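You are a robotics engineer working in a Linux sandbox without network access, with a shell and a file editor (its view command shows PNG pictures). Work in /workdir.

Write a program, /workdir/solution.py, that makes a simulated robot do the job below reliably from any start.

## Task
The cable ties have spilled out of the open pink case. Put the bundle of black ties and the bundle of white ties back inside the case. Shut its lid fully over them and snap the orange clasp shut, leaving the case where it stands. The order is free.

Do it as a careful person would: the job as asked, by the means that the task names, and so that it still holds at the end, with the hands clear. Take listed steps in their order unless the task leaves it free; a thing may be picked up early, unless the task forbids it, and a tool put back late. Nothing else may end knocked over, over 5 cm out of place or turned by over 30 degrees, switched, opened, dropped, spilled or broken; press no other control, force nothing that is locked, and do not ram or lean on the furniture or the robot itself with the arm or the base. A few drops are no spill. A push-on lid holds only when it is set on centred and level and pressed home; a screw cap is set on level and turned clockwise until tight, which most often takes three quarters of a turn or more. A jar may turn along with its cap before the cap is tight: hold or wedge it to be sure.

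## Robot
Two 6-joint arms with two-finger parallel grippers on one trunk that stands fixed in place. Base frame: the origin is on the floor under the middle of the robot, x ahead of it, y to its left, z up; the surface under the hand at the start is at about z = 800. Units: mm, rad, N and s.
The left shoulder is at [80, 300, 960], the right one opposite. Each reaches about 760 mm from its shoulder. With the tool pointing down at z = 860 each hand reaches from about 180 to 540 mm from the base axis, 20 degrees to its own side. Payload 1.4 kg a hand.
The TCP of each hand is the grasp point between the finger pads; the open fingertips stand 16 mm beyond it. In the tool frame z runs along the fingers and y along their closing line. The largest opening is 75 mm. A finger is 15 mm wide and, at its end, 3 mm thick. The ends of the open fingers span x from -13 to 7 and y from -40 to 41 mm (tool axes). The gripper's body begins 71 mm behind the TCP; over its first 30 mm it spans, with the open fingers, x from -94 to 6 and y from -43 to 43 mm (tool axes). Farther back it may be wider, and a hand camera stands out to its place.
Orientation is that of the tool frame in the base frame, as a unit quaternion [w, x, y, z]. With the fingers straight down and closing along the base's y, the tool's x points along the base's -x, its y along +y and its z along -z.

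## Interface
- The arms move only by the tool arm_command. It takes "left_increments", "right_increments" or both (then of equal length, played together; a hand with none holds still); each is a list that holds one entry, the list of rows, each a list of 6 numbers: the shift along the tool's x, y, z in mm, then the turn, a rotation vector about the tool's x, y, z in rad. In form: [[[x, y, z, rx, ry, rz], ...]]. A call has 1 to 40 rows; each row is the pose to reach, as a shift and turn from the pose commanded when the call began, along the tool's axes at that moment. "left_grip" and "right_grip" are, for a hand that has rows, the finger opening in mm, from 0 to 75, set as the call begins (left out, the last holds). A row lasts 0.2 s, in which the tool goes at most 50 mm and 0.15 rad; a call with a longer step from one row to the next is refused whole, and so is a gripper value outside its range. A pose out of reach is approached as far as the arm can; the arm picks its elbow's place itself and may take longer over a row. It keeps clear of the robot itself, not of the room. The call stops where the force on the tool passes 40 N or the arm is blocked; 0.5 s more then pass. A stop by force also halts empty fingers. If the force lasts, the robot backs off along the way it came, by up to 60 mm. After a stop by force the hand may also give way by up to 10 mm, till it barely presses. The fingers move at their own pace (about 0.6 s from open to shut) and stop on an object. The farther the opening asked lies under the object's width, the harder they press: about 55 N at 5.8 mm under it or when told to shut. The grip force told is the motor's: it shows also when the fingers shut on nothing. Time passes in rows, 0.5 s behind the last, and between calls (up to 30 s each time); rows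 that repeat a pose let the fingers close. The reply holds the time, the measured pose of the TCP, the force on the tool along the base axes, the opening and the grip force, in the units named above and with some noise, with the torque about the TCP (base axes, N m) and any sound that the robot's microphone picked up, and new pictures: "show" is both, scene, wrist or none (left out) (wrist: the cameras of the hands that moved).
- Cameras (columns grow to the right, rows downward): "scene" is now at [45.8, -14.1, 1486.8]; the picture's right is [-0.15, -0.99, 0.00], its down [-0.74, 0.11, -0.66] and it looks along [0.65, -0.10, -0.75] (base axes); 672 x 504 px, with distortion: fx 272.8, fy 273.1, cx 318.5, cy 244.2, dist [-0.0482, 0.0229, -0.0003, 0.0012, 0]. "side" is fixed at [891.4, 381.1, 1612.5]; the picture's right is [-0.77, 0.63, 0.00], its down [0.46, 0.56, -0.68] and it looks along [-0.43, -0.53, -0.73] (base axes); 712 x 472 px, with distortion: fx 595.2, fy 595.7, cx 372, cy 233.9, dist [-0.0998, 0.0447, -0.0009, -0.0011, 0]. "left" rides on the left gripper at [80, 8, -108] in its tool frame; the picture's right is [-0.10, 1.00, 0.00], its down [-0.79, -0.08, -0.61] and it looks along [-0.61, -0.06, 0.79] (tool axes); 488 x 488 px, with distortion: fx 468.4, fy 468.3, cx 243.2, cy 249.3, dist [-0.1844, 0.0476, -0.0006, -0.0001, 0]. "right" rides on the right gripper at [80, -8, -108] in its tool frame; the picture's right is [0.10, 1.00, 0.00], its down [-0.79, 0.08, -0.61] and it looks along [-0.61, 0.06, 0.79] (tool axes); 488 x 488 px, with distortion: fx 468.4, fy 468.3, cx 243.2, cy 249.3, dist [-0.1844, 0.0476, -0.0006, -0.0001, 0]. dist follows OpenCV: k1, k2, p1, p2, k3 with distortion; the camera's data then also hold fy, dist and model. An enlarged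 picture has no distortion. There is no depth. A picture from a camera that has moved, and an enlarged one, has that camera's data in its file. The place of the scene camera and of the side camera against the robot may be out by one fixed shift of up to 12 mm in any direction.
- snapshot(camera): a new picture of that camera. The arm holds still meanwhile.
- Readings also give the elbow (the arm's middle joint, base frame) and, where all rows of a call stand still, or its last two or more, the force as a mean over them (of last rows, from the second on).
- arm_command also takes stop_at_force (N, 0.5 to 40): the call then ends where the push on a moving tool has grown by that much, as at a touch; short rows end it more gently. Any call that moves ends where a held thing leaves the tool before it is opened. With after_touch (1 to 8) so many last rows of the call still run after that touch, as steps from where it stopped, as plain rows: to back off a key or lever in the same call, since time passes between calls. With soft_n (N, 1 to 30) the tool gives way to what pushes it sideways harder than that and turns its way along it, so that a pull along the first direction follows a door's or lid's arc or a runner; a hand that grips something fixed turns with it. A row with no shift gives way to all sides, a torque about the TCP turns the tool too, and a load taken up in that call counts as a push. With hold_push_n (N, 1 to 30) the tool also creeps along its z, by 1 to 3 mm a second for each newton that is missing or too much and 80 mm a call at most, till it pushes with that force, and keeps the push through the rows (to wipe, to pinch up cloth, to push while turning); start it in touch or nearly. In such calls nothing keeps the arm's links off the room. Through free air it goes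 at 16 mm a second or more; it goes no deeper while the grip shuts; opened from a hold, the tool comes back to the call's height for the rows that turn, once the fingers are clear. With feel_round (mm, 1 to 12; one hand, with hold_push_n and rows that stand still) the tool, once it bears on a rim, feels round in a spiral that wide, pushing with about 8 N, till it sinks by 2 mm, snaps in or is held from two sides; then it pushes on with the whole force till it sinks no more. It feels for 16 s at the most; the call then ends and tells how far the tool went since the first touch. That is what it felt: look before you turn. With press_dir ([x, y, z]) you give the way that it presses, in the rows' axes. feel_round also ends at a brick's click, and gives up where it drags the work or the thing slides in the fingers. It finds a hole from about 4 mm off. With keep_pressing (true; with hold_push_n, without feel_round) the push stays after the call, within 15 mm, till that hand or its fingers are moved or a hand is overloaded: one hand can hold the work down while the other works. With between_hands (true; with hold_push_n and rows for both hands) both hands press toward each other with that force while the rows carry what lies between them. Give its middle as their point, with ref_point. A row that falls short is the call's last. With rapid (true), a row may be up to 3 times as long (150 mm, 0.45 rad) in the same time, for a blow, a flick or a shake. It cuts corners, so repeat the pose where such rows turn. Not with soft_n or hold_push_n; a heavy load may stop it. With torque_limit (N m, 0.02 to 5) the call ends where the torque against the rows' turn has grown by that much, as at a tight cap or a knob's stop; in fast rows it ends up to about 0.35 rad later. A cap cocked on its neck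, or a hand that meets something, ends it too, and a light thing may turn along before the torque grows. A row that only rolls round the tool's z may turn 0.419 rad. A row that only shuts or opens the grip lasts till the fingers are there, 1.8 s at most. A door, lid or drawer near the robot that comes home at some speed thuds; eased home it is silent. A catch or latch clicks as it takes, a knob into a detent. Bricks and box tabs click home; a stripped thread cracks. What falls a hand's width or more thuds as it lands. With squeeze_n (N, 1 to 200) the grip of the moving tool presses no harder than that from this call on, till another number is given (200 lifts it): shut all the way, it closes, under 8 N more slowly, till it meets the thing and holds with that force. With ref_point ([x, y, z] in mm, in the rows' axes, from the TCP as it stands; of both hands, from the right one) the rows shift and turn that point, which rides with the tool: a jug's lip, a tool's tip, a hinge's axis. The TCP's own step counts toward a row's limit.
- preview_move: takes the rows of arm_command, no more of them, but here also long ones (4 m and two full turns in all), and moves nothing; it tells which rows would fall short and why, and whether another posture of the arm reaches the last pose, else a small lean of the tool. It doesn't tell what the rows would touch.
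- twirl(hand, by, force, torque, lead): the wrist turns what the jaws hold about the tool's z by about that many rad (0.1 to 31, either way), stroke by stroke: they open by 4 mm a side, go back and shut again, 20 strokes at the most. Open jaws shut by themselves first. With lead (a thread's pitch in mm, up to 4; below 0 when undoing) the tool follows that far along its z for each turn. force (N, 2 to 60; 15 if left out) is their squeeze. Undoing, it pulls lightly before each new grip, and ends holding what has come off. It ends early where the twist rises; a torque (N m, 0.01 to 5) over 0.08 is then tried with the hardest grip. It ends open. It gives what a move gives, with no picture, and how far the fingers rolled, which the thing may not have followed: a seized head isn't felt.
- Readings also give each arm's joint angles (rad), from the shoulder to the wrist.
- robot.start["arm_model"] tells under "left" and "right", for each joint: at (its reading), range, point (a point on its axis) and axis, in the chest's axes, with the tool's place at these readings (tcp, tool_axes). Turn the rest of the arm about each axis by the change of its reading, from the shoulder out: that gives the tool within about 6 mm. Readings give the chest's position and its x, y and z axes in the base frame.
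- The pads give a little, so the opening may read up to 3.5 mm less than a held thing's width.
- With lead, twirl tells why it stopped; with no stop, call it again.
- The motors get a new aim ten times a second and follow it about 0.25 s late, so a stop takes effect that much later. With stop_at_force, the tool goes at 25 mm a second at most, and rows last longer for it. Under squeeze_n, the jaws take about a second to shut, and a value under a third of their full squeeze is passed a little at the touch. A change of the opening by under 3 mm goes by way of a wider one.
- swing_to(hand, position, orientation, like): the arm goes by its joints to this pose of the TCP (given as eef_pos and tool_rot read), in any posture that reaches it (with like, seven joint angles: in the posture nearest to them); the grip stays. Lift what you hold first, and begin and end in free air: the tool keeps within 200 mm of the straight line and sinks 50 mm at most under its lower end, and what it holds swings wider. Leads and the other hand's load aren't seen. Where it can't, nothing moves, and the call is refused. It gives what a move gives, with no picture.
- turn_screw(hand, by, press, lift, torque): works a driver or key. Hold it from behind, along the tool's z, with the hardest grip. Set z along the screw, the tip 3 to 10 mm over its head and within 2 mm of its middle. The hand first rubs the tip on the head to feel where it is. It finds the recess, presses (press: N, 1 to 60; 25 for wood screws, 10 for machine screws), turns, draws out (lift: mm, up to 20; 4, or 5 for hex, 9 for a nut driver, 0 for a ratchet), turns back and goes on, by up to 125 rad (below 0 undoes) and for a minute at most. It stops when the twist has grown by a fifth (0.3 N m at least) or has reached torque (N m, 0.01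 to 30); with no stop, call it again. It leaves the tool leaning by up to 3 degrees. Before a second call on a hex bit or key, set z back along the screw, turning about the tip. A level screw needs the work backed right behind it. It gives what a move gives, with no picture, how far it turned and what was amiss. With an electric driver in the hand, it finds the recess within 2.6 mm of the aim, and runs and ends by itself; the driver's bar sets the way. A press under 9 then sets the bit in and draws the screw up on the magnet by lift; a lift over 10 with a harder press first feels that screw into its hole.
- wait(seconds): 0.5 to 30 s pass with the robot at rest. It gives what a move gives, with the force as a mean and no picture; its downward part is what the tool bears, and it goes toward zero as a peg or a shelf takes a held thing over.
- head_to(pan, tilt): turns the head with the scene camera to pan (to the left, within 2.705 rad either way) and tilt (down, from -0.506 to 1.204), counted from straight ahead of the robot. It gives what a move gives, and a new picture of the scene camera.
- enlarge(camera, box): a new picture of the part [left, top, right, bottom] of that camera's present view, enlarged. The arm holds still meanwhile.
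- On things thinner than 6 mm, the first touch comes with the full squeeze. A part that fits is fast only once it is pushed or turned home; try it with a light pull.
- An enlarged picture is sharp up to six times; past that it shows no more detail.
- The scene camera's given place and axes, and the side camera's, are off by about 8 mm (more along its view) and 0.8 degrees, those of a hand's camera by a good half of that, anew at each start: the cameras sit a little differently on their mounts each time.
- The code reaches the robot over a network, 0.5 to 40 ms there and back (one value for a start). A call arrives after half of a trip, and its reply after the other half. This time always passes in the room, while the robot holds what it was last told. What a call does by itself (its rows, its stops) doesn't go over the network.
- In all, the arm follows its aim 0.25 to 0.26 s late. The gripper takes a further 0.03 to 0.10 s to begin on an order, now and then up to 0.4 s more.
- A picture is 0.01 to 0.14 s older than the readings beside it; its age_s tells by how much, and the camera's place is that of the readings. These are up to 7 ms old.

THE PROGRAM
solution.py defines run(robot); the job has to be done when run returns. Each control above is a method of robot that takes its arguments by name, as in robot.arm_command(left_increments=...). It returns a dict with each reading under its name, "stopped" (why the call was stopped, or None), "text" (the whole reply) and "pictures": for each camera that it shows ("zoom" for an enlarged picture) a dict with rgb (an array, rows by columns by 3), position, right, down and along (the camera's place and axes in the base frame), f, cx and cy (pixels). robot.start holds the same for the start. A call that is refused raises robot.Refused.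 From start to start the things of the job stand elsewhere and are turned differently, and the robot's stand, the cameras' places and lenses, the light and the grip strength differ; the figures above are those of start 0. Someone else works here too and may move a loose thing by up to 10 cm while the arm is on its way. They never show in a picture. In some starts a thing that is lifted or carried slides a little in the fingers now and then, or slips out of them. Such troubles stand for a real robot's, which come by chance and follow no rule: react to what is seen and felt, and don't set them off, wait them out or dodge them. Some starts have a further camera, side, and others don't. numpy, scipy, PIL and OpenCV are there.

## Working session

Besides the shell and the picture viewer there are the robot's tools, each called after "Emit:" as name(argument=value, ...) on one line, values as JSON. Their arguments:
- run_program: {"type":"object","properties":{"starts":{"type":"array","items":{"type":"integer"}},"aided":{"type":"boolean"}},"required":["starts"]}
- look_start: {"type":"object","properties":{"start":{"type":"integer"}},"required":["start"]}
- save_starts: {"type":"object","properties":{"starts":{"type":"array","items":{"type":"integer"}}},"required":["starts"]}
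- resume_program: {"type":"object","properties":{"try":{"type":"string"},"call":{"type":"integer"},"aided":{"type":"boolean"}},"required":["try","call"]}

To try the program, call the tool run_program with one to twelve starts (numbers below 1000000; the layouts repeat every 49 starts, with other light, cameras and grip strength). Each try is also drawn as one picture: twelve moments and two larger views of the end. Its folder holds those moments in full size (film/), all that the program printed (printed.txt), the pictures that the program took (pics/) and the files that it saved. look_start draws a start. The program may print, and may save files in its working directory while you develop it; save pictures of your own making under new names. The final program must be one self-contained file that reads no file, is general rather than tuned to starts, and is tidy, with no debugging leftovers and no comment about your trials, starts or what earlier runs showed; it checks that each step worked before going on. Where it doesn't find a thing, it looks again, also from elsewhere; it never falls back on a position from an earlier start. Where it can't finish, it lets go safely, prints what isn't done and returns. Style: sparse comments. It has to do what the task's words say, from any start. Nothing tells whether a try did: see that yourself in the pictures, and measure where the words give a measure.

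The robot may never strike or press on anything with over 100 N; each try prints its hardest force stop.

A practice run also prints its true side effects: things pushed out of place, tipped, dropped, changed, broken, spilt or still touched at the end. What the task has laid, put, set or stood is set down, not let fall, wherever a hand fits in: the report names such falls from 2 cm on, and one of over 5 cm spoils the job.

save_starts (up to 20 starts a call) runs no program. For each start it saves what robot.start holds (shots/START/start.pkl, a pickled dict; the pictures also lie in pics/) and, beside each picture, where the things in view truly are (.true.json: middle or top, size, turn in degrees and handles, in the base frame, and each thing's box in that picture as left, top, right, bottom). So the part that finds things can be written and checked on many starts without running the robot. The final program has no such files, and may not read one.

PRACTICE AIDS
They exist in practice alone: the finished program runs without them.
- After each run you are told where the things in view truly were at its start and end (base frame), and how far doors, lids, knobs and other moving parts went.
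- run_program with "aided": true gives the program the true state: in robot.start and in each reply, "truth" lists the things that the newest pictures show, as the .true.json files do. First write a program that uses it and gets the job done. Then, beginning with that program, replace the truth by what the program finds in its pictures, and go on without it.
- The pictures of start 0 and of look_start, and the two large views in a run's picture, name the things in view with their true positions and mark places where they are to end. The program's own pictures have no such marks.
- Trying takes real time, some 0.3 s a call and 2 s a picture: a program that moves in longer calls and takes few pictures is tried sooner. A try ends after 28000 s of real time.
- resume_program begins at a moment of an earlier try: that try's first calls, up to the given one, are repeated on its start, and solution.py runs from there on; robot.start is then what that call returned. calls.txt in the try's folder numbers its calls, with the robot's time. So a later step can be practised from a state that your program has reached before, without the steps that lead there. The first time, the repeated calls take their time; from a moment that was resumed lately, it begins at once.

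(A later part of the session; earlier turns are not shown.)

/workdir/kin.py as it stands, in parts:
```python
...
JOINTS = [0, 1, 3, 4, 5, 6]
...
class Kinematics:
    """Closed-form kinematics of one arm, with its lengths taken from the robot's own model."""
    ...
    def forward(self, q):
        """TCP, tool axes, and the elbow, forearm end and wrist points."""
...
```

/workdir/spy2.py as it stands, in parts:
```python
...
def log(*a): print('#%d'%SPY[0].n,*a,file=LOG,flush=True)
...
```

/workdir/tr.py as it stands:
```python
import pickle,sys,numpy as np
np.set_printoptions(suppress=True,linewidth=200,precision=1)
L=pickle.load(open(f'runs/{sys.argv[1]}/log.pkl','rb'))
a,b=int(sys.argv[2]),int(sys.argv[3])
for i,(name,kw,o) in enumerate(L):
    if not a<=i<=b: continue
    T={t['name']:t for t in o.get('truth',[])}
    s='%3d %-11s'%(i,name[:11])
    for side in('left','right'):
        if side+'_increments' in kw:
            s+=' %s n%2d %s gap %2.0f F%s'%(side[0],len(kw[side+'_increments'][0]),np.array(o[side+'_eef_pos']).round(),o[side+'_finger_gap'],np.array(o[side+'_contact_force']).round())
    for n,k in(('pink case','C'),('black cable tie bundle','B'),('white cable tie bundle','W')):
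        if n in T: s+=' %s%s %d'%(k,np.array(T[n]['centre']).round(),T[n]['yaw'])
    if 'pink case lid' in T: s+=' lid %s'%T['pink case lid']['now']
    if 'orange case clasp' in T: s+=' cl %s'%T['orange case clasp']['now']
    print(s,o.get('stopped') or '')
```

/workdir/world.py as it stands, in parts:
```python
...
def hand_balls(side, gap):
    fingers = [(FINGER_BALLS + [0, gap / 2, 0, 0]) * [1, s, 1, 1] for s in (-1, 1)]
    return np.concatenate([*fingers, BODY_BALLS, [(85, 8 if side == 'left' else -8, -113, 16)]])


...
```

```bash
cd /workdir && grep -h '!!' runs/03[78]_start*/log.txt | grep -v thud | cut -c1-330 | head -30; cat t60.py t63.py
```

```text
#102    !! None {'left hand out of reach, approached as far as the arm can': 'row 14 (row 14: the arm would meet the other arm; short by 16.0 mm and 0.035 rad)'}
#91    !! None {'left hand out of reach, approached as far as the arm can': 'row 32 (row 32: the arm would meet the other arm; short by 16.0 mm and 0.035 rad)'}
#92    !! None {'left hand out of reach, approached as far as the arm can': 'row 10 (row 10: the arm would meet the other arm; short by 5.0 mm and 0.017 rad)'}
#93    !! None {'left hand out of reach, approached as far as the arm can': 'row 2 (row 2: the arm would meet the other arm; short by 7.0 mm and 0.052 rad)'}
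#94    !! None {'left hand out of reach, approached as far as the arm can': 'row 7 (row 7: the arm would meet the other arm; short by 7.0 mm and 0.052 rad)'}
#96    !! None {'left hand out of reach, approached as far as the arm can': 'row 5 (row 5: the arm would meet the other arm; short by 19.0 mm and 0.017 rad)'}
#97    !! None {'left hand out of reach, approached as far as the arm can': 'row 3 (row 3: the arm would meet the other arm; short by 9.0 mm and 0.052 rad)'}
#101    !! None {'left hand out of reach, approached as far as the arm can': 'row 12 (row 12: the arm would meet the other arm; short by 22.0 mm and 0.052 rad)'}
#103    !! None {'left hand out of reach, approached as far as the arm can': 'row 12 (row 12: the arm would meet the other arm; short by 9.0 mm and 0.052 rad)'}
#104    !! None {'left hand out of reach, approached as far as the arm can': 'row 7 (row 7: the arm would meet the other arm; short by 8.0 mm and 0.017 rad)'}
#105    !! None {'left hand out of reach, approached as far as the arm can': 'row 1 (row 1: the arm would meet the other arm; short by 18.0 mm and 0.087 rad)'}
#118    !! None {'left hand out of reach, approached as far as the arm can': 'row 14 (row 14: the arm would meet the other arm; short by 10.0 mm and 0.035 rad)'}
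#119    !! None {'left hand out of reach, approached as far as the arm can': 'row 1 (row 1: the arm would meet the other arm; short by 27.0 mm and 0.017 rad)'}
#116    !! None {'left hand out of reach, approached as far as the arm can': 'row 19 (row 19: the arm would meet the other arm; short by 12.0 mm and 0.035 rad)'}
#117    !! None {'left hand out of reach, approached as far as the arm can': 'row 1 (row 1: the arm would meet the other arm; short by 11.0 mm and 0.105 rad)'}
#118    !! None {'left hand out of reach, approached as far as the arm can': 'row 1 (row 1: the arm would meet the other arm; short by 34.0 mm and 0.07 rad)'}
#119    !! None {'left hand out of reach, approached as far as the arm can': 'row 1 (row 1: the arm would meet the other arm; short by 7.0 mm and 0.105 rad)'}
#120    !! None {'left hand out of reach, approached as far as the arm can': 'row 1 (row 1: the arm would meet the other arm; short by 27.0 mm and 0.017 rad)'}
#121    !! None {'left hand out of reach, approached as far as the arm can': 'row 1 (row 1: the arm would meet the other arm; short by 20.0 mm and 0.017 rad)'}
#107    !! None {'left hand out of reach, approached as far as the arm can': 'row 17 (row 17: the arm would meet the other arm; short by 14.0 mm and 0.035 rad)'}
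#108    !! None {'left hand out of reach, approached as far as the arm can': 'row 1 (row 1: the arm would meet the other arm; short by 23.0 mm and 0.07 rad)'}
#99    !! None {'right hand out of reach, approached as far as the arm can': 'row 2 (row 2: the arm would meet the other arm; short by 3.0 mm and 0.0 rad)'}
#90    !! None {'left hand out of reach, approached as far as the arm can': "row 9 (row 9: the arm would meet the robot's body; short by 17.0 mm and 0.035 rad)"}
#95    !! None {'left hand out of reach, approached as far as the arm can': "row 19 (row 19: the arm would meet the robot's body; short by 4.0 mm and 0.052 rad)"}
#96    !! None {'left hand out of reach, approached as far as the arm can': "row 1 (row 1: the arm would meet the robot's body; short by 21.0 mm and 0.0 rad)"}
#97    !! None {'left hand out of reach, approached as far as the arm can': "row 1 (row 1: the arm would meet the robot's body; short by 4.0 mm and 0.105 rad)"}
#98    !! None {'left hand out of reach, approached as far as the arm can': "row 1 (row 1: the arm would meet the robot's body; short by 10.0 mm and 0.105 rad)"}
#99    !! None {'left hand out of reach, approached as far as the arm can': "row 1 (row 1: the arm would meet the robot's body; short by 4.0 mm and 0.087 rad)"}
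#128    !! None {'left hand out of reach, approached as far as the arm can': "row 8 (row 8: the arm would meet the robot's body; short by 10.0 mm and 0.105 rad)"}
#145    !! None {'left hand out of reach, approached as far as the arm can': "row 19 (row 19: the arm would meet the robot's body; short by 6.0 mm and 0.105 rad)"}
import pickle,glob,numpy as np
from world import *
np.set_printoptions(suppress=True,linewidth=200,precision=2)
class A: pass
out=[]
for d in sorted(glob.glob('runs/03[1-7]_start*')):
    try: L=pickle.load(open(d+'/log.pkl','rb'))
    except Exception: continue
    K={s:Kinematics(L[0][2],s) for s in('left','right')}
    for i,(name,kw,o) in enumerate(L):
        if name!='arm_command': continue
        q={s:np.array(o[s+'_joint angles'])[JOINTS] for s in K}
        if min(abs(q[s][0]+0.6) for s in K)<0.1: continue
        hit=any('reach' in k and 'other arm' in str(v) for k,v in o.items())
        out.append((d[5:],i,hit,'left' if 'left_increments' in kw else 'right',q,{s:o[s+'_finger_gap'] for s in K},K))
pickle.dump(out,open('v/self.pkl','wb'))
def parts(K,s,q,gap):
    p,R,J=K.forward(q); az=K.sign*q[0]; sh=K.base+K.shoulder*np.array([np.cos(az),np.sin(az),0])
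    h=hand_balls(s,gap); t=np.linspace(0,1,12)[:,None]
    w=lambda b:(p+b[:,:3]@R.T,b[:,3])
    return dict(up=(sh+t*(J[0]-sh),np.zeros(12)),fore=(J[0]+t*(J[1]-J[0]),np.zeros(12)),link=(J[1]+t*(J[2]-J[1]),np.zeros(12)),fing=w(h[:FINGERS]),body=w(h[FINGERS:-3]),cam=w(h[-3:]))
rows=[]
for d,i,hit,side,q,gap,K in out:
    P={s:parts(K[s],s,q[s],gap[s]) for s in K}; other='right' if side=='left' else 'left'
    D={(a,b):(cdist(P[side][a][0],P[other][b][0])-P[side][a][1][:,None]-P[other][b][1]).min() for a in P[side] for b in P[other]}
    rows.append((d,i,hit,D))
free={k:min(r[3][k] for r in rows if not r[2]) for k in rows[0][3]}
print({k:round(v) for k,v in free.items()})
for d,i,hit,D in rows:
    if hit: print(d,i,[(k,round(D[k]),round(free[k])) for k in sorted(D,key=lambda k:D[k]-50*sum(x in('up','fore','link') for x in k))[:4]])
import pickle,numpy as np
from world import *
out=pickle.load(open('v/self.pkl','rb'))
class A: held=None
v={0:[],1:[]}
for d,i,hit,side,q,gap,K in out:
    arms={}
    for s in K: arms[s]=A(); arms[s].model=K[s]; arms[s].side=s
    other='right' if side=='left' else 'left'
    w=World(None,None); w.other=swept(arms[other],q[other],gap[other])
    b,r=arm_balls(arms[side],q[side],gap[side])
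    v[int(hit)].append((r[COARSE]-(w.from_other(b[COARSE])-BULK-26)).max())
print(np.round(v[1])); print(np.round(np.sort(v[0])[-60:]))
```

```bash
cd /workdir && sed -i "s/03\[1-7\]/03[1-8]/" t60.py && python3 t60.py && python3 t63.py; grep -h '!!' runs/038_start27/log.txt | cut -c1-400; grep -l "robot's body" runs/*/log.txt
```

```text
{('up', 'up'): 339, ('up', 'fore'): 186, ('up', 'link'): 185, ('up', 'fing'): 181, ('up', 'body'): 151, ('up', 'cam'): 133, ('fore', 'up'): 160, ('fore', 'fore'): 133, ('fore', 'link'): 133, ('fore', 'fing'): 131, ('fore', 'body'): 103, ('fore', 'cam'): 102, ('link', 'up'): 140, ('link', 'fore'): 134, ('link', 'link'): 134, ('link', 'fing'): 105, ('link', 'body'): 90, ('link', 'cam'): 91, ('fing', 'up'): 75, ('fing', 'fore'): 80, ('fing', 'link'): 70, ('fing', 'fing'): -4, ('fing', 'body'): 17, ('fing', 'cam'): 32, ('body', 'up'): 57, ('body', 'fore'): 79, ('body', 'link'): 83, ('body', 'fing'): 43, ('body', 'body'): 27, ('body', 'cam'): 38, ('cam', 'up'): 127, ('cam', 'fore'): 103, ('cam', 'link'): 78, ('cam', 'fing'): 26, ('cam', 'body'): 25, ('cam', 'cam'): 44}
033_start22 94 [(('fing', 'body'), 47, 17), (('link', 'up'), 158, 140), (('link', 'fore'), 159, 134), (('fing', 'fing'), 74, -4)]
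033_start22 95 [(('link', 'up'), 150, 140), (('link', 'fore'), 157, 134), (('body', 'up'), 116, 57), (('fore', 'up'), 170, 160)]
033_start48 145 [(('fing', 'link'), 100, 70), (('fing', 'body'), 52, 17), (('link', 'fore'), 154, 134), (('fing', 'fore'), 110, 80)]
033_start48 156 [(('fing', 'body'), 45, 17), (('fing', 'fing'), 57, -4), (('link', 'fore'), 157, 134), (('fing', 'link'), 110, 70)]
037_start10 102 [(('body', 'link'), 87, 83), (('link', 'fore'), 139, 134), (('body', 'fore'), 96, 79), (('link', 'link'), 149, 134)]
037_start11 91 [(('link', 'up'), 154, 140), (('link', 'fore'), 154, 134), (('fore', 'up'), 154, 160), (('fore', 'fore'), 154, 133)]
037_start11 92 [(('link', 'up'), 146, 140), (('fore', 'up'), 153, 160), (('link', 'fore'), 154, 134), (('fore', 'fore'), 155, 133)]
037_start11 93 [(('link', 'up'), 150, 140), (('link', 'fore'), 157, 134), (('body', 'up'), 113, 57), (('fore', 'up'), 166, 160)]
037_start11 94 [(('body', 'up'), 66, 57), (('link', 'up'), 133, 140), (('fing', 'up'), 94, 75), (('fore', 'up'), 148, 160)]
037_start11 96 [(('link', 'up'), 133, 140), (('body', 'up'), 84, 57), (('fing', 'up'), 92, 75), (('fore', 'up'), 147, 160)]
037_start11 97 [(('link', 'up'), 137, 140), (('body', 'up'), 90, 57), (('fing', 'up'), 97, 75), (('fore', 'up'), 157, 160)]
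037_start11 101 [(('body', 'up'), 97, 57), (('link', 'up'), 148, 140), (('link', 'fore'), 158, 134), (('body', 'fore'), 110, 79)]
037_start11 103 [(('link', 'up'), 142, 140), (('fore', 'up'), 142, 160), (('fore', 'fore'), 147, 133), (('link', 'fore'), 147, 134)]
037_start11 104 [(('link', 'up'), 158, 140), (('link', 'fore'), 161, 134), (('body', 'up'), 121, 57), (('fing', 'cam'), 72, 32)]
037_start11 105 [(('link', 'up'), 156, 140), (('link', 'fore'), 159, 134), (('body', 'up'), 119, 57), (('fing', 'cam'), 70, 32)]
037_start11 118 [(('body', 'up'), 99, 57), (('body', 'fore'), 100, 79), (('link', 'fore'), 155, 134), (('body', 'cam'), 64, 38)]
037_start11 119 [(('body', 'up'), 100, 57), (('body', 'fore'), 100, 79), (('link', 'fore'), 155, 134), (('body', 'cam'), 64, 38)]
037_start14 116 [(('link', 'fore'), 159, 134), (('link', 'up'), 166, 140), (('fing', 'body'), 70, 17), (('fore', 'fore'), 171, 133)]
037_start14 117 [(('link', 'fore'), 159, 134), (('link', 'up'), 166, 140), (('fing', 'body'), 70, 17), (('fore', 'fore'), 171, 133)]
037_start14 118 [(('link', 'fore'), 159, 134), (('link', 'up'), 165, 140), (('fing', 'body'), 70, 17), (('fore', 'fore'), 170, 133)]
037_start14 119 [(('link', 'fore'), 158, 134), (('link', 'up'), 164, 140), (('fore', 'fore'), 169, 133), (('fore', 'up'), 174, 160)]
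037_start14 120 [(('link', 'fore'), 158, 134), (('link', 'up'), 164, 140), (('fore', 'fore'), 169, 133), (('fore', 'up'), 174, 160)]
037_start14 121 [(('link', 'fore'), 157, 134), (('link', 'up'), 164, 140), (('fing', 'body'), 67, 17), (('fore', 'fore'), 169, 133)]
037_start2 107 [(('link', 'fore'), 145, 134), (('fing', 'body'), 47, 17), (('fing', 'cam'), 59, 32), (('link', 'up'), 160, 140)]
037_start2 108 [(('link', 'fore'), 145, 134), (('fing', 'body'), 47, 17), (('fing', 'cam'), 59, 32), (('link', 'up'), 160, 140)]
037_start3 99 [(('fore', 'link'), 131, 133), (('fore', 'fore'), 132, 133), (('link', 'link'), 133, 134), (('link', 'fore'), 134, 134)]
038_start67 93 [(('link', 'up'), 141, 140), (('body', 'up'), 107, 57), (('fore', 'up'), 164, 160), (('link', 'fore'), 178, 134)]
038_start67 94 [(('link', 'up'), 141, 140), (('body', 'up'), 108, 57), (('fore', 'up'), 166, 160), (('link', 'fore'), 178, 134)]
038_start67 98 [(('body', 'fore'), 78, 79), (('link', 'fore'), 140, 134), (('fing', 'fore'), 97, 80), (('fing', 'link'), 109, 70)]
038_start67 99 [(('body', 'fore'), 78, 79), (('link', 'fore'), 141, 134), (('fing', 'fore'), 97, 80), (('fing', 'link'), 109, 70)]
038_start67 103 [(('body', 'fore'), 86, 79), (('link', 'fore'), 148, 134), (('fing', 'fore'), 110, 80), (('link', 'up'), 167, 140)]
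038_start67 104 [(('body', 'fore'), 86, 79), (('link', 'fore'), 147, 134), (('fing', 'fore'), 110, 80), (('link', 'up'), 166, 140)]
038_start67 108 [(('link', 'up'), 141, 140), (('body', 'up'), 107, 57), (('fore', 'up'), 165, 160), (('link', 'fore'), 170, 134)]
038_start67 109 [(('link', 'up'), 141, 140), (('body', 'up'), 107, 57), (('fore', 'up'), 165, 160), (('link', 'fore'), 170, 134)]
[  6.  10. -18. -15.  -3.  16.  15.  12.  29.  13.   8.  12.  23.   6.
   8.  14.  14.   3.   3.   3.   5.   5.   5.   9.   9.   4.   0.  -1.
   7.   7.  -0.   0.   1.   1.]
[-6. -6. -5. -5. -5. -5. -5. -5. -5. -5. -5. -5. -5. -4. -4. -4. -4. -3.
 -3. -3. -3. -2. -2. -1. -1. -1. -1. -1. -1. -0. -0.  0.  1.  1.  1.  1.
  2.  3.  3.  4.  4.  4.  4.  6.  6.  6.  7.  9. 10. 11. 13. 13. 13. 15.
 17. 17. 18. 22. 24. 39.]
#64    !! None {'heard': 'thud'}
#88    !! None {'left hand out of reach, approached as far as the arm can': "row 10 (row 10: the arm would meet the robot's body; short by 12.0 mm and 0.07 rad)"}
#90    !! stopped in row 4 (left hand): the arm was blocked (hand on the robot's body); the commanded pose is now the measured one {}
#94    !! None {'left hand out of reach, approached as far as the arm can': "row 11 (row 11: the arm would meet the robot's body; short by 4.0 mm and 0.035 rad)"}
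#99    !! None {'left hand out of reach, approached as far as the arm can': "row 10 (row 10: the arm would meet the robot's body; short by 12.0 mm and 0.07 rad)"}
#139    !! stopped in row 19 (left hand): the arm was blocked (hand on something outside); the commanded pose is now the measured one {}
runs/038_start21/log.txt
runs/038_start27/log.txt
```

```bash
cd /workdir && cat > t64.py <<'E'
import pickle,sys,numpy as np
from world import *
np.set_printoptions(suppress=True,linewidth=220,precision=2)
for run in ('038_start21','038_start27'):
    L=pickle.load(open(f'runs/{run}/log.pkl','rb'))
    K={s:Kinematics(L[0][2],s) for s in('left','right')}
    print(run,K['left'].base,K['left'].shoulder,K['left'].upper,K['left'].fore,K['left'].link,K['left'].wrist)
    for i,(name,kw,o) in enumerate(L):
        if name=='arm_command' and (o['stopped'] or any('reach' in k for k in o)):
            s='left' if 'left_increments' in kw else 'right'
            q=np.array(o[s+'_joint angles'])[JOINTS]; p,R,J=K[s].forward(q)
            h=hand_balls(s,0); b=p+h[:,:3]@R.T
            print(i,s,q,'tcp',p.round(),'z',R[:,2],'end',J[1].round(),'wrist',J[2].round(),'cam',b[-1].round(),'minx',b[b[:,0].argmin()].round(),np.array(o[s+'_contact_force']))
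E
python3 t64.py; python3 tr.py 038_start27 78 92;  python3 tr.py 038_start27 130 145; ls runs/038_start27 runs/038_start27/film
```

```text
038_start21 [ 60.4 300.  960.1] 20.000249998437525 264.0356036598094 252.23762605923795 74.04532557789763 [ -44.08    0.01 -166.31]
90 left [ 1.14  0.28  2.65 -0.81  1.85 -1.16] tcp [297. -12. 855.] z [ 0.59 -0.63 -0.5 ] end [145. 116. 987.] wrist [171.  59. 948.] cam [287. 122. 901.] minx [171.  59. 948.] [-1.2  2.   3.7]
95 left [ 0.96  0.04  2.63 -0.42  1.66  0.07] tcp [272.  16. 847.] z [ 0.52 -0.58 -0.63] end [ 172.  139. 1033.] wrist [204.  92. 986.] cam [185. 127. 852.] minx [185. 127. 852.] [ 0.5 -1.7  0.1]
96 left [ 0.96  0.04  2.63 -0.42  1.66  0.07] tcp [272.  16. 847.] z [ 0.52 -0.58 -0.63] end [ 172.  139. 1033.] wrist [204.  92. 986.] cam [185. 127. 852.] minx [185. 127. 852.] [-1.1  0.4  1.5]
97 left [ 0.96  0.04  2.63 -0.42  1.66  0.07] tcp [272.  15. 847.] z [ 0.51 -0.59 -0.63] end [ 172.  140. 1032.] wrist [205.  93. 986.] cam [185. 127. 852.] minx [185. 127. 852.] [-0.6  1.4  0.5]
98 left [ 0.96  0.04  2.63 -0.42  1.66  0.07] tcp [272.  15. 847.] z [ 0.51 -0.59 -0.63] end [ 172.  140. 1032.] wrist [205.  93. 986.] cam [185. 127. 852.] minx [185. 127. 852.] [-0.7  1.   1.4]
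99 left [ 0.96  0.04  2.63 -0.42  1.66  0.08] tcp [271.  15. 847.] z [ 0.51 -0.59 -0.63] end [ 172.  140. 1032.] wrist [205.  93. 986.] cam [184. 126. 852.] minx [184. 126. 852.] [-1.  -0.7  0.6]
128 left [ 1.36  0.11  2.52 -0.35  1.87 -1.24] tcp [227. -53. 885.] z [ 0.44 -0.65 -0.62] end [ 107.   83. 1039.] wrist [119.  28. 991.] cam [248.  68. 956.] minx [114. -33. 922.] [-0.2  0.1  2.5]
145 left [ 1.    0.01  2.58 -0.37  1.71  0.34] tcp [268.  -6. 870.] z [ 0.54 -0.59 -0.6 ] end [ 170.  130. 1048.] wrist [ 202.   80. 1003.] cam [163.  89. 869.] minx [163.  89. 869.] [-0.6 -1.1  3.3]
176 left [ 1.36  0.09  2.44  0.08  2.24 -1.34] tcp [261.  20. 899.] z [ 0.69 -0.26 -0.68] end [ 110.   71. 1057.] wrist [118.  34. 993.] cam [ 240.   99. 1014.] minx [118.  34. 993.] [ 0.6 -2.6 -0.1]
181 left [ 1.25  0.19  2.36  0.3   2.37 -1.16] tcp [290.  73. 890.] z [ 0.74  0.03 -0.67] end [ 141.   56. 1050.] wrist [147.  35. 979.] cam [ 247.  128. 1013.] minx [148.  35. 979.] [ 1.4 -1.9 -1.1]
186 left [ 1.16 -0.03  2.6  -0.28  1.85  0.05] tcp [238.   1. 866.] z [ 0.54 -0.56 -0.63] end [ 138.  120. 1052.] wrist [ 161.   69. 1004.] cam [157. 117. 872.] minx [157. 117. 872.] [-0.1  0.   1.2]
206 left [ 1.32  0.18  2.33  0.4   2.44 -1.33] tcp [279.  62. 909.] z [ 0.77  0.04 -0.63] end [ 124.   47. 1056.] wrist [128.  31. 984.] cam [ 238.   97. 1039.] minx [128.  31. 984.] [ 0.3 -1.6 -0.8]
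229 left [ 1.23 -0.05  2.56  0.13  2.15 -1.37] tcp [275.  77. 890.] z [ 0.65 -0.19 -0.74] end [ 128.  113. 1061.] wrist [140.  79. 996.] cam [ 259.  151. 1010.] minx [140.  79. 996.] [-0.8 -3.5 -0.6]
234 left [ 1.35  0.01  2.56 -0.01  2.35 -1.3 ] tcp [267.  55. 909.] z [ 0.77 -0.23 -0.59] end [ 106.   99. 1051.] wrist [115.  60. 989.] cam [ 228.  137. 1017.] minx [115.  60. 989.] [-1.3 -4.9 -1.1]
038_start27 [ 60.  300.1 960. ] 20.0 264.0355657861267 252.23659528307942 73.99959401805391 [ -44.01   -0.07 -166.27]
88 left [ 1.44  0.29  2.26 -0.19  2.29 -1.42] tcp [252. -75. 918.] z [ 0.72 -0.44 -0.53] end [  96.   21. 1043.] wrist [103. -31. 991.] cam [ 228.   26. 1014.] minx [103. -31. 990.] [-0.4 -2.2  3. ]
90 left [ 1.48  0.15  2.34  0.08  2.29 -1.4 ] tcp [231. -27. 916.] z [ 0.69 -0.35 -0.63] end [  82.   46. 1063.] wrist [  86.    6. 1001.] cam [ 214.   53. 1031.] minx [  86.    6. 1001.] [0.3 2.  0.3]
94 left [ 1.36  0.55  2.16 -0.46  2.29 -1.35] tcp [ 292. -104.  875.] z [ 0.77 -0.44 -0.47] end [126.  -8. 989.] wrist [138. -65. 943.] cam [257.   8. 954.] minx [138. -65. 943.] [ 0.7 -0.1  2.2]
99 left [ 1.31  0.42  2.17 -0.02  2.23 -1.38] tcp [295. -49. 869.] z [ 0.7  -0.26 -0.66] end [ 140.    4. 1025.] wrist [151. -35. 963.] cam [271.  32. 983.] minx [151. -35. 962.] [0.9 0.3 1.3]
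139 right [ 0.12  0.41  1.36  1.14  1.54 -1.13] tcp [ 475. -283.  974.] z [ 0.22  0.06 -0.97] end [ 434. -253. 1213.] wrist [ 451. -251. 1141.] cam [ 432. -373. 1075.] minx [ 432. -373. 1075.] [1.  0.1 0. ]
 78 arm_command r n 3 [ 414. -117.  876.] gap  0 F[1. 0. 3.] C[ 408. -151.  818.] -93 B[ 440. -153.  810.] 92 W[ 394. -165.  810.] 88 lid -0.0 cl 70.0 
 79 arm_command r n 1 [ 416. -118.  873.] gap  0 F[5. 2. 1.] C[ 408. -151.  818.] -93 B[ 440. -153.  810.] 92 W[ 394. -165.  810.] 88 lid -0.0 cl 70.0 
 80 arm_command r n 1 [ 414. -119.  874.] gap  0 F[ 0.  1. -2.] C[ 408. -151.  818.] -93 B[ 440. -153.  810.] 92 W[ 394. -165.  810.] 88 lid -0.0 cl 70.0 
 81 arm_command r n 1 [ 416. -118.  874.] gap  0 F[ 0.  2. -2.] C[ 408. -151.  818.] -93 B[ 440. -153.  810.] 92 W[ 394. -165.  810.] 88 lid -0.0 cl 70.0 
 82 arm_command r n 3 [ 418. -118.  867.] gap  0 F[-1.  1.  2.] C[ 408. -151.  818.] -93 B[ 440. -153.  810.] 92 W[ 394. -165.  810.] 88 lid -0.0 cl 70.0 
 83 arm_command r n 1 [ 416. -119.  864.] gap  0 F[-3. -1. -0.] C[ 408. -151.  818.] -93 B[ 440. -153.  810.] 92 W[ 394. -165.  810.] 88 lid -0.0 cl 70.0 
 84 arm_command r n 7 [ 416. -120.  860.] gap  0 F[-1. -0.  6.] C[ 408. -151.  818.] -93 B[ 440. -153.  810.] 92 W[ 394. -165.  810.] 88 lid -0.0 cl 70.0 
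 85 arm_command l n31 [318. -80. 997.] gap 75 F[-1.  6. -1.] C[ 408. -151.  818.] -93 B[ 440. -153.  810.] 92 W[ 394. -165.  810.] 88 lid -0.0 cl 70.0 
 86 wait        C[ 408. -151.  818.] -93 B[ 440. -153.  810.] 92 W[ 394. -165.  810.] 88 lid -0.0 cl 70.0 
 87 snapshot    C[ 408. -151.  818.] -93 B[ 440. -153.  810.] 92 W[ 394. -165.  810.] 88 lid -0.0 cl 70.0 
 88 arm_command l n20 [252. -75. 917.] gap  0 F[-0. -2.  3.] C[ 408. -151.  818.] -93 B[ 440. -153.  810.] 92 W[ 394. -165.  810.] 88 lid -0.0 cl 70.0 
 89 arm_command l n 2 [235. -62. 946.] gap  0 F[ 2.  0. -2.] C[ 408. -151.  818.] -93 B[ 440. -153.  810.] 92 W[ 394. -165.  810.] 88 lid -0.0 cl 70.0 
 90 arm_command l n10 [231. -28. 916.] gap 75 F[0. 2. 0.] C[ 408. -151.  818.] -93 B[ 440. -153.  810.] 92 W[ 394. -165.  810.] 88 lid -0.0 cl 70.0 stopped in row 4 (left hand): the arm was blocked (hand on the robot's body); the commanded pose is now the measured one
 91 arm_command l n 7 [ 306.  -84. 1001.] gap 75 F[-2.  6. -1.] C[ 408. -151.  818.] -93 B[ 440. -153.  810.] 92 W[ 394. -165.  810.] 88 lid -0.0 cl 70.0 
 92 wait        C[ 408. -151.  818.] -93 B[ 440. -153.  810.] 92 W[ 394. -165.  810.] 88 lid -0.0 cl 70.0 
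130 arm_command r n34 [ 400. -273.  906.] gap  0 F[-2. -1.  2.] C[ 409. -150.  818.] -92 B[ 441. -152.  810.] 92 W[ 395. -164.  810.] 88 lid -0.0 cl 0.0 
131 arm_command r n 3 [ 404. -272.  878.] gap  0 F[-1. -0.  2.] C[ 409. -150.  818.] -92 B[ 441. -152.  810.] 92 W[ 395. -164.  810.] 88 lid -0.0 cl 0.0 
132 arm_command r n 1 [ 400. -275.  874.] gap  0 F[-3.  0.  0.] C[ 409. -150.  818.] -92 B[ 441. -152.  810.] 92 W[ 395. -164.  810.] 88 lid -0.0 cl 0.0 
133 arm_command r n 1 [ 400. -276.  868.] gap  0 F[-3. -0. -0.] C[ 409. -150.  818.] -92 B[ 441. -152.  810.] 92 W[ 395. -164.  810.] 88 lid -0.0 cl 0.0 
134 arm_command r n 1 [ 400. -276.  868.] gap  0 F[-3. -0.  1.] C[ 409. -150.  818.] -92 B[ 441. -152.  810.] 92 W[ 395. -164.  810.] 88 lid -0.0 cl 0.0 
135 arm_command r n 3 [ 402. -276.  858.] gap  0 F[ 0. -0.  2.] C[ 409. -150.  818.] -92 B[ 441. -152.  810.] 92 W[ 395. -164.  810.] 88 lid -0.0 cl 0.0 
136 arm_command r n 1 [ 400. -277.  857.] gap  0 F[-0.  1.  2.] C[ 409. -150.  818.] -92 B[ 441. -152.  810.] 92 W[ 395. -164.  810.] 88 lid -0.0 cl 0.0 
137 arm_command r n16 [ 399. -277.  857.] gap  0 F[-2.  0.  0.] C[ 409. -150.  818.] -92 B[ 441. -152.  810.] 92 W[ 395. -164.  810.] 88 lid -0.0 cl 0.0 
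138 arm_command r n 2 [ 395. -278.  900.] gap  0 F[-1.  0. -3.] C[ 409. -150.  818.] -92 B[ 441. -152.  810.] 92 W[ 395. -164.  810.] 88 lid -0.0 cl 0.0 
139 arm_command r n20 [ 475. -284.  974.] gap 75 F[1. 0. 0.] C[ 409. -150.  818.] -92 B[ 441. -152.  810.] 92 W[ 395. -164.  810.] 88 lid -0.0 cl 0.1 stopped in row 19 (left hand): the arm was blocked (hand on something outside); the commanded pose is now the measured one
140 arm_command r n12 [ 356. -327.  997.] gap 75 F[ 2. -1.  1.] C[ 409. -150.  818.] -92 B[ 441. -152.  810.] 92 W[ 395. -164.  810.] 88 lid -0.0 cl 0.1 
141 wait        C[ 409. -150.  818.] -92 B[ 441. -152.  810.] 92 W[ 395. -164.  810.] 88 lid -0.0 cl 0.1 
142 snapshot    C[ 409. -150.  818.] -92 B[ 441. -152.  810.] 92 W[ 395. -164.  810.] 88 lid -0.0 cl 0.1 
143 arm_command r n24 [ 368. -280.  882.] gap  0 F[0. 1. 3.] C[ 409. -150.  818.] -92 B[ 441. -152.  810.] 92 W[ 395. -164.  810.] 88 lid -0.0 cl 0.1 
144 arm_command r n 3 [ 379. -281.  857.] gap  0 F[-2.  3.  4.] C[ 409. -150.  818.] -92 B[ 441. -152.  810.] 92 W[ 395. -164.  810.] 88 lid -0.0 cl 0.1 
145 arm_command r n 1 [ 379. -282.  855.] gap  0 F[-2.  1.  1.] C[ 409. -150.  818.] -92 B[ 441. -152.  810.] 92 W[ 395. -164.  810.] 88 lid -0.0 cl 0.1 
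runs/038_start27:
calls.txt
film
film.png
log.pkl
log.txt
pics
printed.txt
solution.py

runs/038_start27/film:
00_0s.png
01_27s.png
02_47s.png
03_79s.png
04_107s.png
05_126s.png
06_173s.png
07_213s.png
08_286s.png
09_366s.png
10_441s.png
11_494s.png
```

View /workdir/start0/pics/000_side.png

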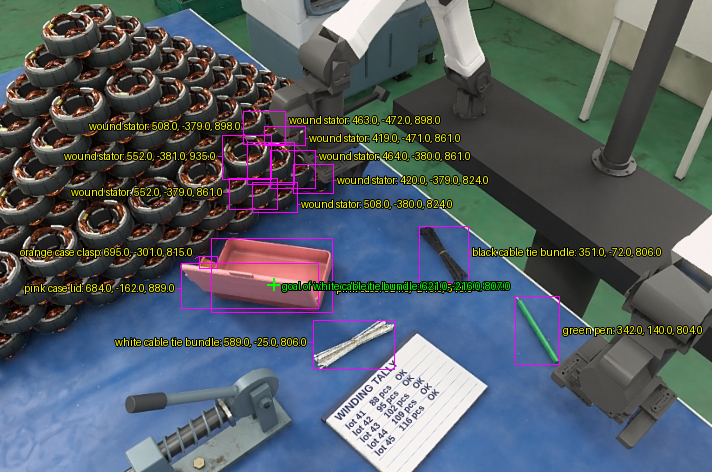

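View /workdir/runs/038_start21/film.png

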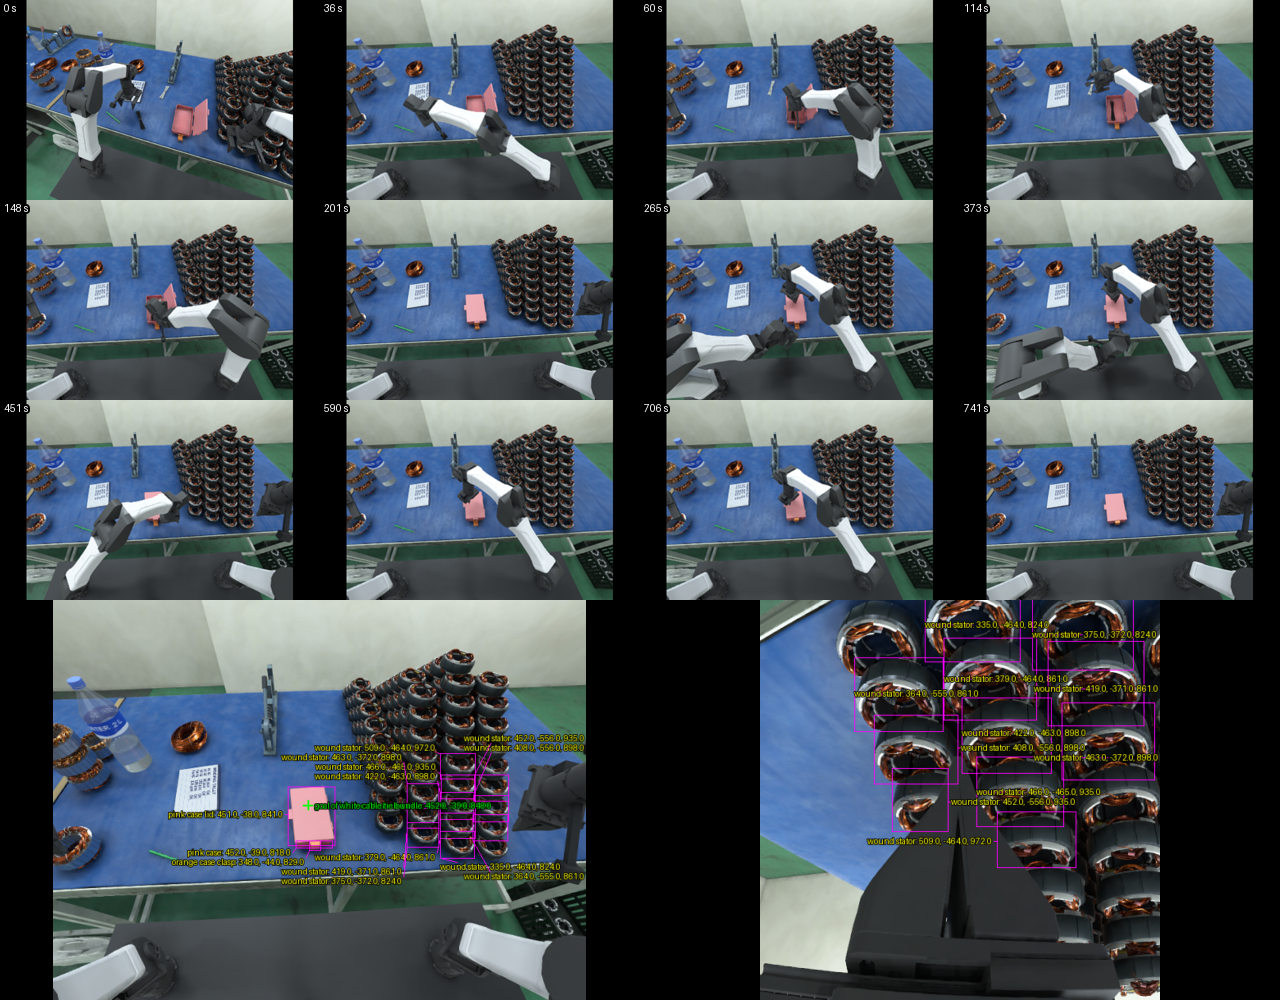

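```bash
cd /workdir && grep -l "hold_push" *.py old/*/*.py runs/*/solution.py | head -20; grep -l preview_move *.py old/*/*.py runs/*/solution.py | head; grep -n "hold_push" -B3 -A6 $(grep -l "hold_push" *.py old/*/*.py | head -3) | head -80; ls *.py | tr '\n' ' '
```

```text
exp1.py
old/c6/exp1.py
runs/005_start4/solution.py
arm.py base0.py build.py dev.py exp1.py exp10.py exp11.py exp12.py exp2.py exp3.py exp4.py exp5.py exp6.py exp7.py exp8.py exp9.py fit0.py fit1.py kin.py lay.py mont.py off.py pic.py pics.py plan.py replay.py sm.py solution.py spy.py spy2.py summ.py t1.py t10.py t11.py t12.py t13.py t14.py t15.py t16.py t17.py t18.py t19.py t2.py t20.py t21.py t22.py t23.py t24.py t25.py t26.py t27.py t28.py t29.py t3.py t30.py t31.py t32.py t33.py t34.py t35.py t36.py t37.py t38.py t39.py t4.py t40.py t41.py t42.py t43.py t44.py t45.py t46.py t47.py t48.py t49.py t5.py t50.py t51.py t52.py t53.py t54.py t55.py t56.py t57.py t58.py t59.py t6.py t60.py t61.py t62.py t63.py t64.py t7.py t8.py t9.py task.py top.py tr.py vision.py world.py 
```

```bash
cd /workdir && cp solution.py old/c10/solution.py 2>/dev/null; cat > mkexp.py <<'E'
import pickle,sys
L=pickle.load(open('runs/038_start36/log.pkl','rb'))
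calls={i:(L[i][0],L[i][1]) for i in range(85,125)}
open('solution.py','w').write('CALLS='+repr(calls)+'\n'+open(sys.argv[1]).read())
E
cat > e13.txt <<'E'
import numpy as np
from scipy.spatial.transform import Rotation as Rot
def show(tag,o):
    T={t['name']:t for t in o.get('truth',[])}
    print(tag,'R',o.get('right_eef_pos'),o.get('right_contact_force'),'L',o.get('left_eef_pos'),o.get('left_contact_force'),T.get('pink case',{}).get('centre'),T.get('pink case',{}).get('yaw'),T.get('orange case clasp',{}).get('now'),o.get('stopped'),o.get('time_s'))
def run(robot):
    o=robot.start; show('start',o)
    w,x,y,z=o['right_tool_rot']; R=Rot.from_quat([x,y,z,w]).as_matrix()
    o=robot.arm_command(right_increments=[[[0]*6]*10],hold_push_n=10,keep_pressing=True,press_dir=(-R[2]).tolist()); show('hold',o); print(o['text'])
    for i in range(87,107):
        name,kw=CALLS[i]
        o=getattr(robot,name)(**kw); show(i,o)
E
python3 mkexp.py e13.txt
```

```text
(no output)
```

Emit:
resume_program(try="038_start36", call=85, aided=true)

```text
start 36: the program ran to its end; ended at 274 s after 21 calls; force stops 0; side effects: tie case lid is still touched; picture: runs/039_start36/film.png
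truly, at the start (base frame, mm): black cable tie bundle middle [465.0, 74.0, 806.0], turned -123.0 degrees; pink case middle [653.0, -21.0, 818.0], turned 169.0 degrees; white cable tie bundle middle [696.0, 135.0, 806.0], turned -49.0 degrees; pink case lid middle [637.0, -102.0, 889.0], turned to 110.0 degrees (shut 0.0, open 110.0); orange case clasp middle [542.0, 0.0, 815.0], turned to 70.0 degrees (shut 0.0, open 70.0); wound stator middle [375.0, -322.0, 824.0], turned 179.0 degrees; green pen middle [342.0, 339.0, 804.0], turned -110.0 degrees; wound stator middle [419.0, -321.0, 861.0], turned -88.0 degrees; wound stator middle [335.0, -414.0, 824.0], turned -88.0 degrees; wound stator middle [379.0, -414.0, 861.0], turned 179.0 degrees; wound stator middle [420.0, -229.0, 824.0], turned 178.0 degrees; wound stator middle [463.0, -322.0, 898.0], turned -180.0 degrees; wound stator middle [422.0, -413.0, 898.0], turned 179.0 degrees; wound stator middle [463.0, -322.0, 824.0], turned 179.0 degrees; wound stator middle [464.0, -230.0, 861.0], turned -92.0 degrees; wound stator middle [466.0, -415.0, 935.0], turned 178.0 degrees
truly, at the end (base frame, mm): black cable tie bundle middle [664.0, 3.0, 810.0], turned 173.0 degrees; pink case middle [660.0, -22.0, 818.0], turned 169.0 degrees; white cable tie bundle middle [653.0, -43.0, 810.0], turned -13.0 degrees; pink case lid middle [659.0, -21.0, 841.0], turned to -0.0 degrees (shut 0.0, open 110.0); orange case clasp middle [555.0, -2.0, 827.0], turned to 13.4 degrees (shut 0.0, open 70.0); wound stator middle [684.0, -230.0, 824.0], turned -89.0 degrees; wound stator middle [684.0, -229.0, 898.0], turned -92.0 degrees; wound stator middle [640.0, -229.0, 861.0], turned -179.0 degrees; wound stator middle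 [728.0, -229.0, 861.0], turned -92.0 degrees; black-grip vice lever middle [808.0, 150.0, 930.0], turned to 0.0 degrees (shut 0.0, open 100.0); wound stator middle [640.0, -230.0, 935.0], turned -179.0 degrees; wound stator middle [728.0, -230.0, 935.0], turned 178.0 degrees; wound stator middle [596.0, -229.0, 824.0], turned -90.0 degrees; wound stator middle [772.0, -230.0, 824.0], turned -90.0 degrees; wound stator middle [772.0, -229.0, 898.0], turned 179.0 degrees; wound stator middle [596.0, -229.0, 898.0], turned -88.0 degrees
truly, parts that move: pink case lid turns from 0 (shut) to 110 (open) degrees: 110 at the start, -0 to 110 on the way, -0 at the end; orange case clasp turns from 0 (shut) to 70 (open) degrees: 70 at the start, 13.4 to 70 on the way, 13.4 at the end; black-grip vice lever turns from 0 (shut) to 100 (open) degrees: 0 at the start, 0 to 0 on the way, 0 at the end
ad pan, tilt: [-0.051, 0.949]
87 R [687.9, -17.6, 846.0] [-3.4, -1.2, 6.2] L [511.6, 118.5, 998.8] [1.8, -1.5, 1.7] [653.0, -21.0, 818.0] 169.0 70.0 None 240.1
88 R [687.9, -17.6, 845.9] [-2.5, -1.3, 5.6] L [511.4, 118.3, 998.6] [-0.2, -0.3, 2.1] [654.0, -21.0, 818.0] 169.0 70.0 None 241.6
89 R None None L None None [654.0, -21.0, 818.0] 169.0 70.0 None None
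90 R [688.1, -17.7, 846.0] [-3.3, -0.6, 6.1] L [494.4, 12.5, 861.3] [-4.9, 3.6, 0.9] [654.0, -21.0, 818.0] 169.0 70.0 None 244.6
91 R [688.1, -17.7, 845.9] [-2.5, -1.3, 6.0] L [505.0, 6.3, 836.0] [-6.3, 3.9, 2.4] [654.0, -21.0, 818.0] 169.0 70.0 None 245.8
92 R [688.1, -17.7, 845.9] [-3.1, -1.4, 5.7] L [505.0, 6.3, 834.5] [-5.7, 2.6, 3.6] [654.0, -21.0, 818.0] 169.0 70.0 None 246.5
93 R [688.2, -17.7, 845.9] [-2.1, -1.4, 6.0] L [509.0, 5.6, 822.0] [-4.5, 2.4, 1.7] [654.0, -21.0, 818.0] 169.0 70.0 None 247.6
94 R [688.2, -17.7, 845.9] [-2.9, -1.2, 5.7] L [509.4, 4.8, 821.8] [-0.6, -0.2, 2.9] [654.0, -21.0, 818.0] 169.0 70.0 None 248.3
95 R [688.6, -17.9, 845.9] [-2.1, -0.9, 5.3] L [520.1, 2.1, 844.5] [4.0, -2.8, -2.0] [660.0, -22.0, 818.0] 169.0 21.4 None 253.9
96 R [688.7, -17.9, 845.9] [-2.5, -1.8, 6.6] L [505.4, 10.5, 876.5] [3.6, -2.0, -1.8] [660.0, -22.0, 818.0] 169.0 21.4 None 254.8
97 R [688.8, -18.0, 845.9] [-2.8, -1.8, 5.3] L [520.6, 126.8, 993.4] [-7.0, 2.4, -2.4] [660.0, -22.0, 818.0] 169.0 21.5 None 258.1
98 R [688.8, -18.0, 845.8] [-3.4, -1.6, 5.7] L [522.0, 126.7, 994.3] [-2.0, 1.5, 0.4] [660.0, -22.0, 818.0] 169.0 21.5 None 259.6
99 R None None L None None [660.0, -22.0, 818.0] 169.0 21.5 None None
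100 R [689.0, -18.0, 845.9] [-2.4, 0.1, 5.4] L [511.3, 9.5, 882.3] [-2.8, 2.1, 1.2] [660.0, -22.0, 818.0] 169.0 21.5 None 263.0
101 R [689.0, -18.0, 845.8] [-2.5, -1.1, 5.3] L [519.7, 3.8, 857.0] [-6.1, 3.4, 1.3] [660.0, -22.0, 818.0] 169.0 21.5 None 264.2
102 R [689.0, -18.0, 845.8] [-2.4, -0.6, 5.8] L [523.2, 1.6, 845.6] [-4.6, 2.8, 2.0] [660.0, -22.0, 818.0] 169.0 21.5 None 265.4
103 R [689.0, -18.0, 845.8] [-2.8, -0.3, 5.4] L [523.7, 1.4, 845.2] [-4.4, 1.7, 2.2] [660.0, -22.0, 818.0] 169.0 21.5 None 266.1
104 R [691.6, -23.7, 846.0] [-1.0, -1.9, 4.9] L [527.0, -0.7, 845.4] [2.9, -3.3, -0.8] [660.0, -22.0, 818.0] 169.0 13.4 None 269.8
105 R [691.6, -23.6, 845.9] [-0.8, -1.6, 4.4] L [512.5, 9.3, 875.5] [0.6, 0.8, -0.9] [660.0, -22.0, 818.0] 169.0 13.4 None 270.8
106 R [691.4, -23.2, 845.9] [-1.6, -1.8, 5.5] L [541.2, 118.1, 967.0] [-1.8, 1.8, -1.4] [660.0, -22.0, 818.0] 169.0 13.4 None 273.7
```

```bash
cd /workdir && cat replay.py; grep -n "#8[0-9]\|#9[0-9]\|#10[0-9]\|#11[0-9]\|look case" runs/038_start36/log.txt | head -40; head -12 runs/039_start36/printed.txt | cut -c1-300
```

```text
"""replay(run, upto): re-runs the run's own solution.py on its logged replies; returns (module, job) at call number upto."""
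import pickle,sys,types,os,re
import numpy as np
np.set_printoptions(suppress=True,linewidth=200,precision=2)
class End(Exception): pass
def replay(run,upto,quiet=True,src=None):
    L=pickle.load(open(f'runs/{run}/log.pkl','rb'))
    text=src or open(f'runs/{run}/solution.py').read()
    text=text.replace("LOG=open('log.txt','w')","LOG=open('/dev/null','w')" if quiet else "import sys; LOG=sys.stdout")
    m=types.ModuleType('m'); exec(text,m.__dict__)
    class R:
        start=L[0][2]; n=0
        class Refused(Exception): pass
        def __getattr__(s,name):
            def f(**kw):
                if R.n>=upto: raise End()
                R.n+=1
                assert L[R.n][0]==name,(R.n,L[R.n][0],name)
                return L[R.n][2]
            return f
    S=m.Spy(R()); m.SPY.append(S); jobs=[]
    init=m.Job.__init__
    def new(self,robot): init(self,robot); jobs.append(self)
    m.Job.__init__=new
    try: m.main(S)
    except End: pass
    return m,jobs[0],L
4:#7 look case 504 0.99 [ 0.1 -0.1  0. ] [110.   82.4] gaze -0.77
5:#10 look case 592 1.0 [-0.  -0.1  0. ] [110.1  69. ] gaze -0.76
10:#23 look case 460 1.0 [ 1.6 -2.7  0. ] [110.1  72.3] gaze -0.78
15:#34 look case 648 1.0 [-2.8  2.3  0. ] [110.   70.1] gaze -0.77
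19:#38 look case 812 1.0 [ 0. -0.  0.] [110.2  73.4] gaze -0.77
20:#41 look case 584 1.0 [1.6 1.5 0. ] [110.   73.4] gaze -0.83
25:#55 look case 536 1.0 [-3.5 -3.5  0. ] [109.7  71.3] gaze -0.78
30:#69 look case 620 1.0 [2.  1.4 0. ] [110.   71.4] gaze -0.76
37:#81 survey black [616.06 -75.03 806.  ] 0.47
38:#81 survey white [675.78 322.07 806.  ] 0.27
39:#81 lid 0.23318362281721156 case d[0. 1. 0.] dyaw 0.0 tilt 0 lid -0.0 clasp 70.0
40:#81 share 6 left [-17.82   0.02   0.85   0.01  -0.9 ]
41:#89 look case 612 1.0 [1.3 0.8 0. ] [-0.6 71.5] gaze -0.83
42:#89 clasp 1.22 71.46362987935481 case d[0. 1. 0.] dyaw 0.0 tilt 0 lid -0.0 clasp 70.0
43:#89 hook [12.    0.87 -0.    1.43 -0.06] 3 0.5827009054732147
44:#99 look case 588 0.98 [13.2 -0.1  0. ] [-0.6 25.4] gaze -0.83
45:#99 clasp 0.62 25.374931390491465 case d[12. -3.  0.] dyaw 2.0 tilt 0 lid -0.0 clasp 23.9
46:#99 hook [12.    0.79  0.    1.77 -0.18] 3 0.0
47:#108 look case 564 0.99 [16.9 -6.4  0. ] [-0.1 49.7] gaze -0.79
48:#108 clasp 0.82 49.65791966329283 case d[33. -7.  0.] dyaw 2.0 tilt 0 lid -0.0 clasp 49.0
49:#108 hook [12.    1.02  0.01  1.72  0.93] 6 0.2042913581390064
50:#117 look case 632 0.99 [21.9 -6.9  0. ] [-0.4 57.2] gaze -0.82
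51:#117 clasp 1.41 57.227985650310565 case d[ 55. -14.   0.] dyaw 6.0 tilt 0 lid -0.0 clasp 56.6
52:#117 hook [12.    1.1   0.54 -1.83 -1.18] 8 0.08484755455531232
53:#127 look case 180 0.98 [16.6  4.3  0. ] [ 0.3 55.3] gaze -0.51
59:#141 look case 688 0.99 [-1.2  1.7  0. ] [-0.9 66.9] gaze -0.83
62:#153 look case 604 0.98 [16.8 -3.7  0. ] [-0.1 22.9] gaze -0.83
65:#162 look case 432 0.99 [16.7 -6.2  0. ] [ 1.2 57.4] gaze -0.76
68:#172 look case 628 1.0 [22.7 -1.9  0. ] [-0.7 70.7] gaze -0.84
71:#184 look case 336 1.0 [18.  2.  0.] [ 1.  53.5] gaze -0.73
74:#196 look case 628 1.0 [13.8  5.5  0. ] [-0.7 72.4] gaze -0.82
85:#216 look case 660 1.0 [ 2.  -6.5  0. ] [-0.4 72.6] gaze -0.77
88:#225 look case 600 0.99 [ 7.1 -2.2  0. ] [-0.7 21.4] gaze -0.81
91:#234 look case 588 0.93 [4.6 0.3 0. ] [-0.1 14. ] gaze -0.74
94:#244 look case 588 0.93 [3.8 1.2 0. ] [-0.6  9.7] gaze -0.74
97:#254 look case 508 0.92 [3.4 6.2 0. ] [0.5 1.6] gaze -0.67
start R [665.9, -28.0, 850.9] [4.9, 2.5, 0.9] L [255.7, 432.6, 1076.8] [0.9, 1.1, -0.5] [653.0, -21.0, 818.0] 169.0 70.0 None 231.9
hold R [681.1, -20.2, 847.2] [-1.4, -0.1, 4.8] L [255.7, 432.6, 1076.7] [1.6, 1.0, 0.1] [653.0, -21.0, 818.0] 169.0 70.0 None 234.4
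time_s: 234.4
left_eef_pos: [255.7, 432.6, 1076.7]
left_tool_rot: [0.213, -0.286, 0.932, 0.065]
left_contact_force: [1.6, 1.0, 0.1]
left_mean force: [0.94, 0.25, 0.51]
left_moment: [0.0, -0.06, -0.01]
left_finger_gap: 36.9
left_grip_force: 0.0
left_joint angles: [-0.597, -0.307, 0.0, 1.707, 1.292, 1.569, -0.002]
left_elbow: [12.5, 268.2, 1213.7]
```

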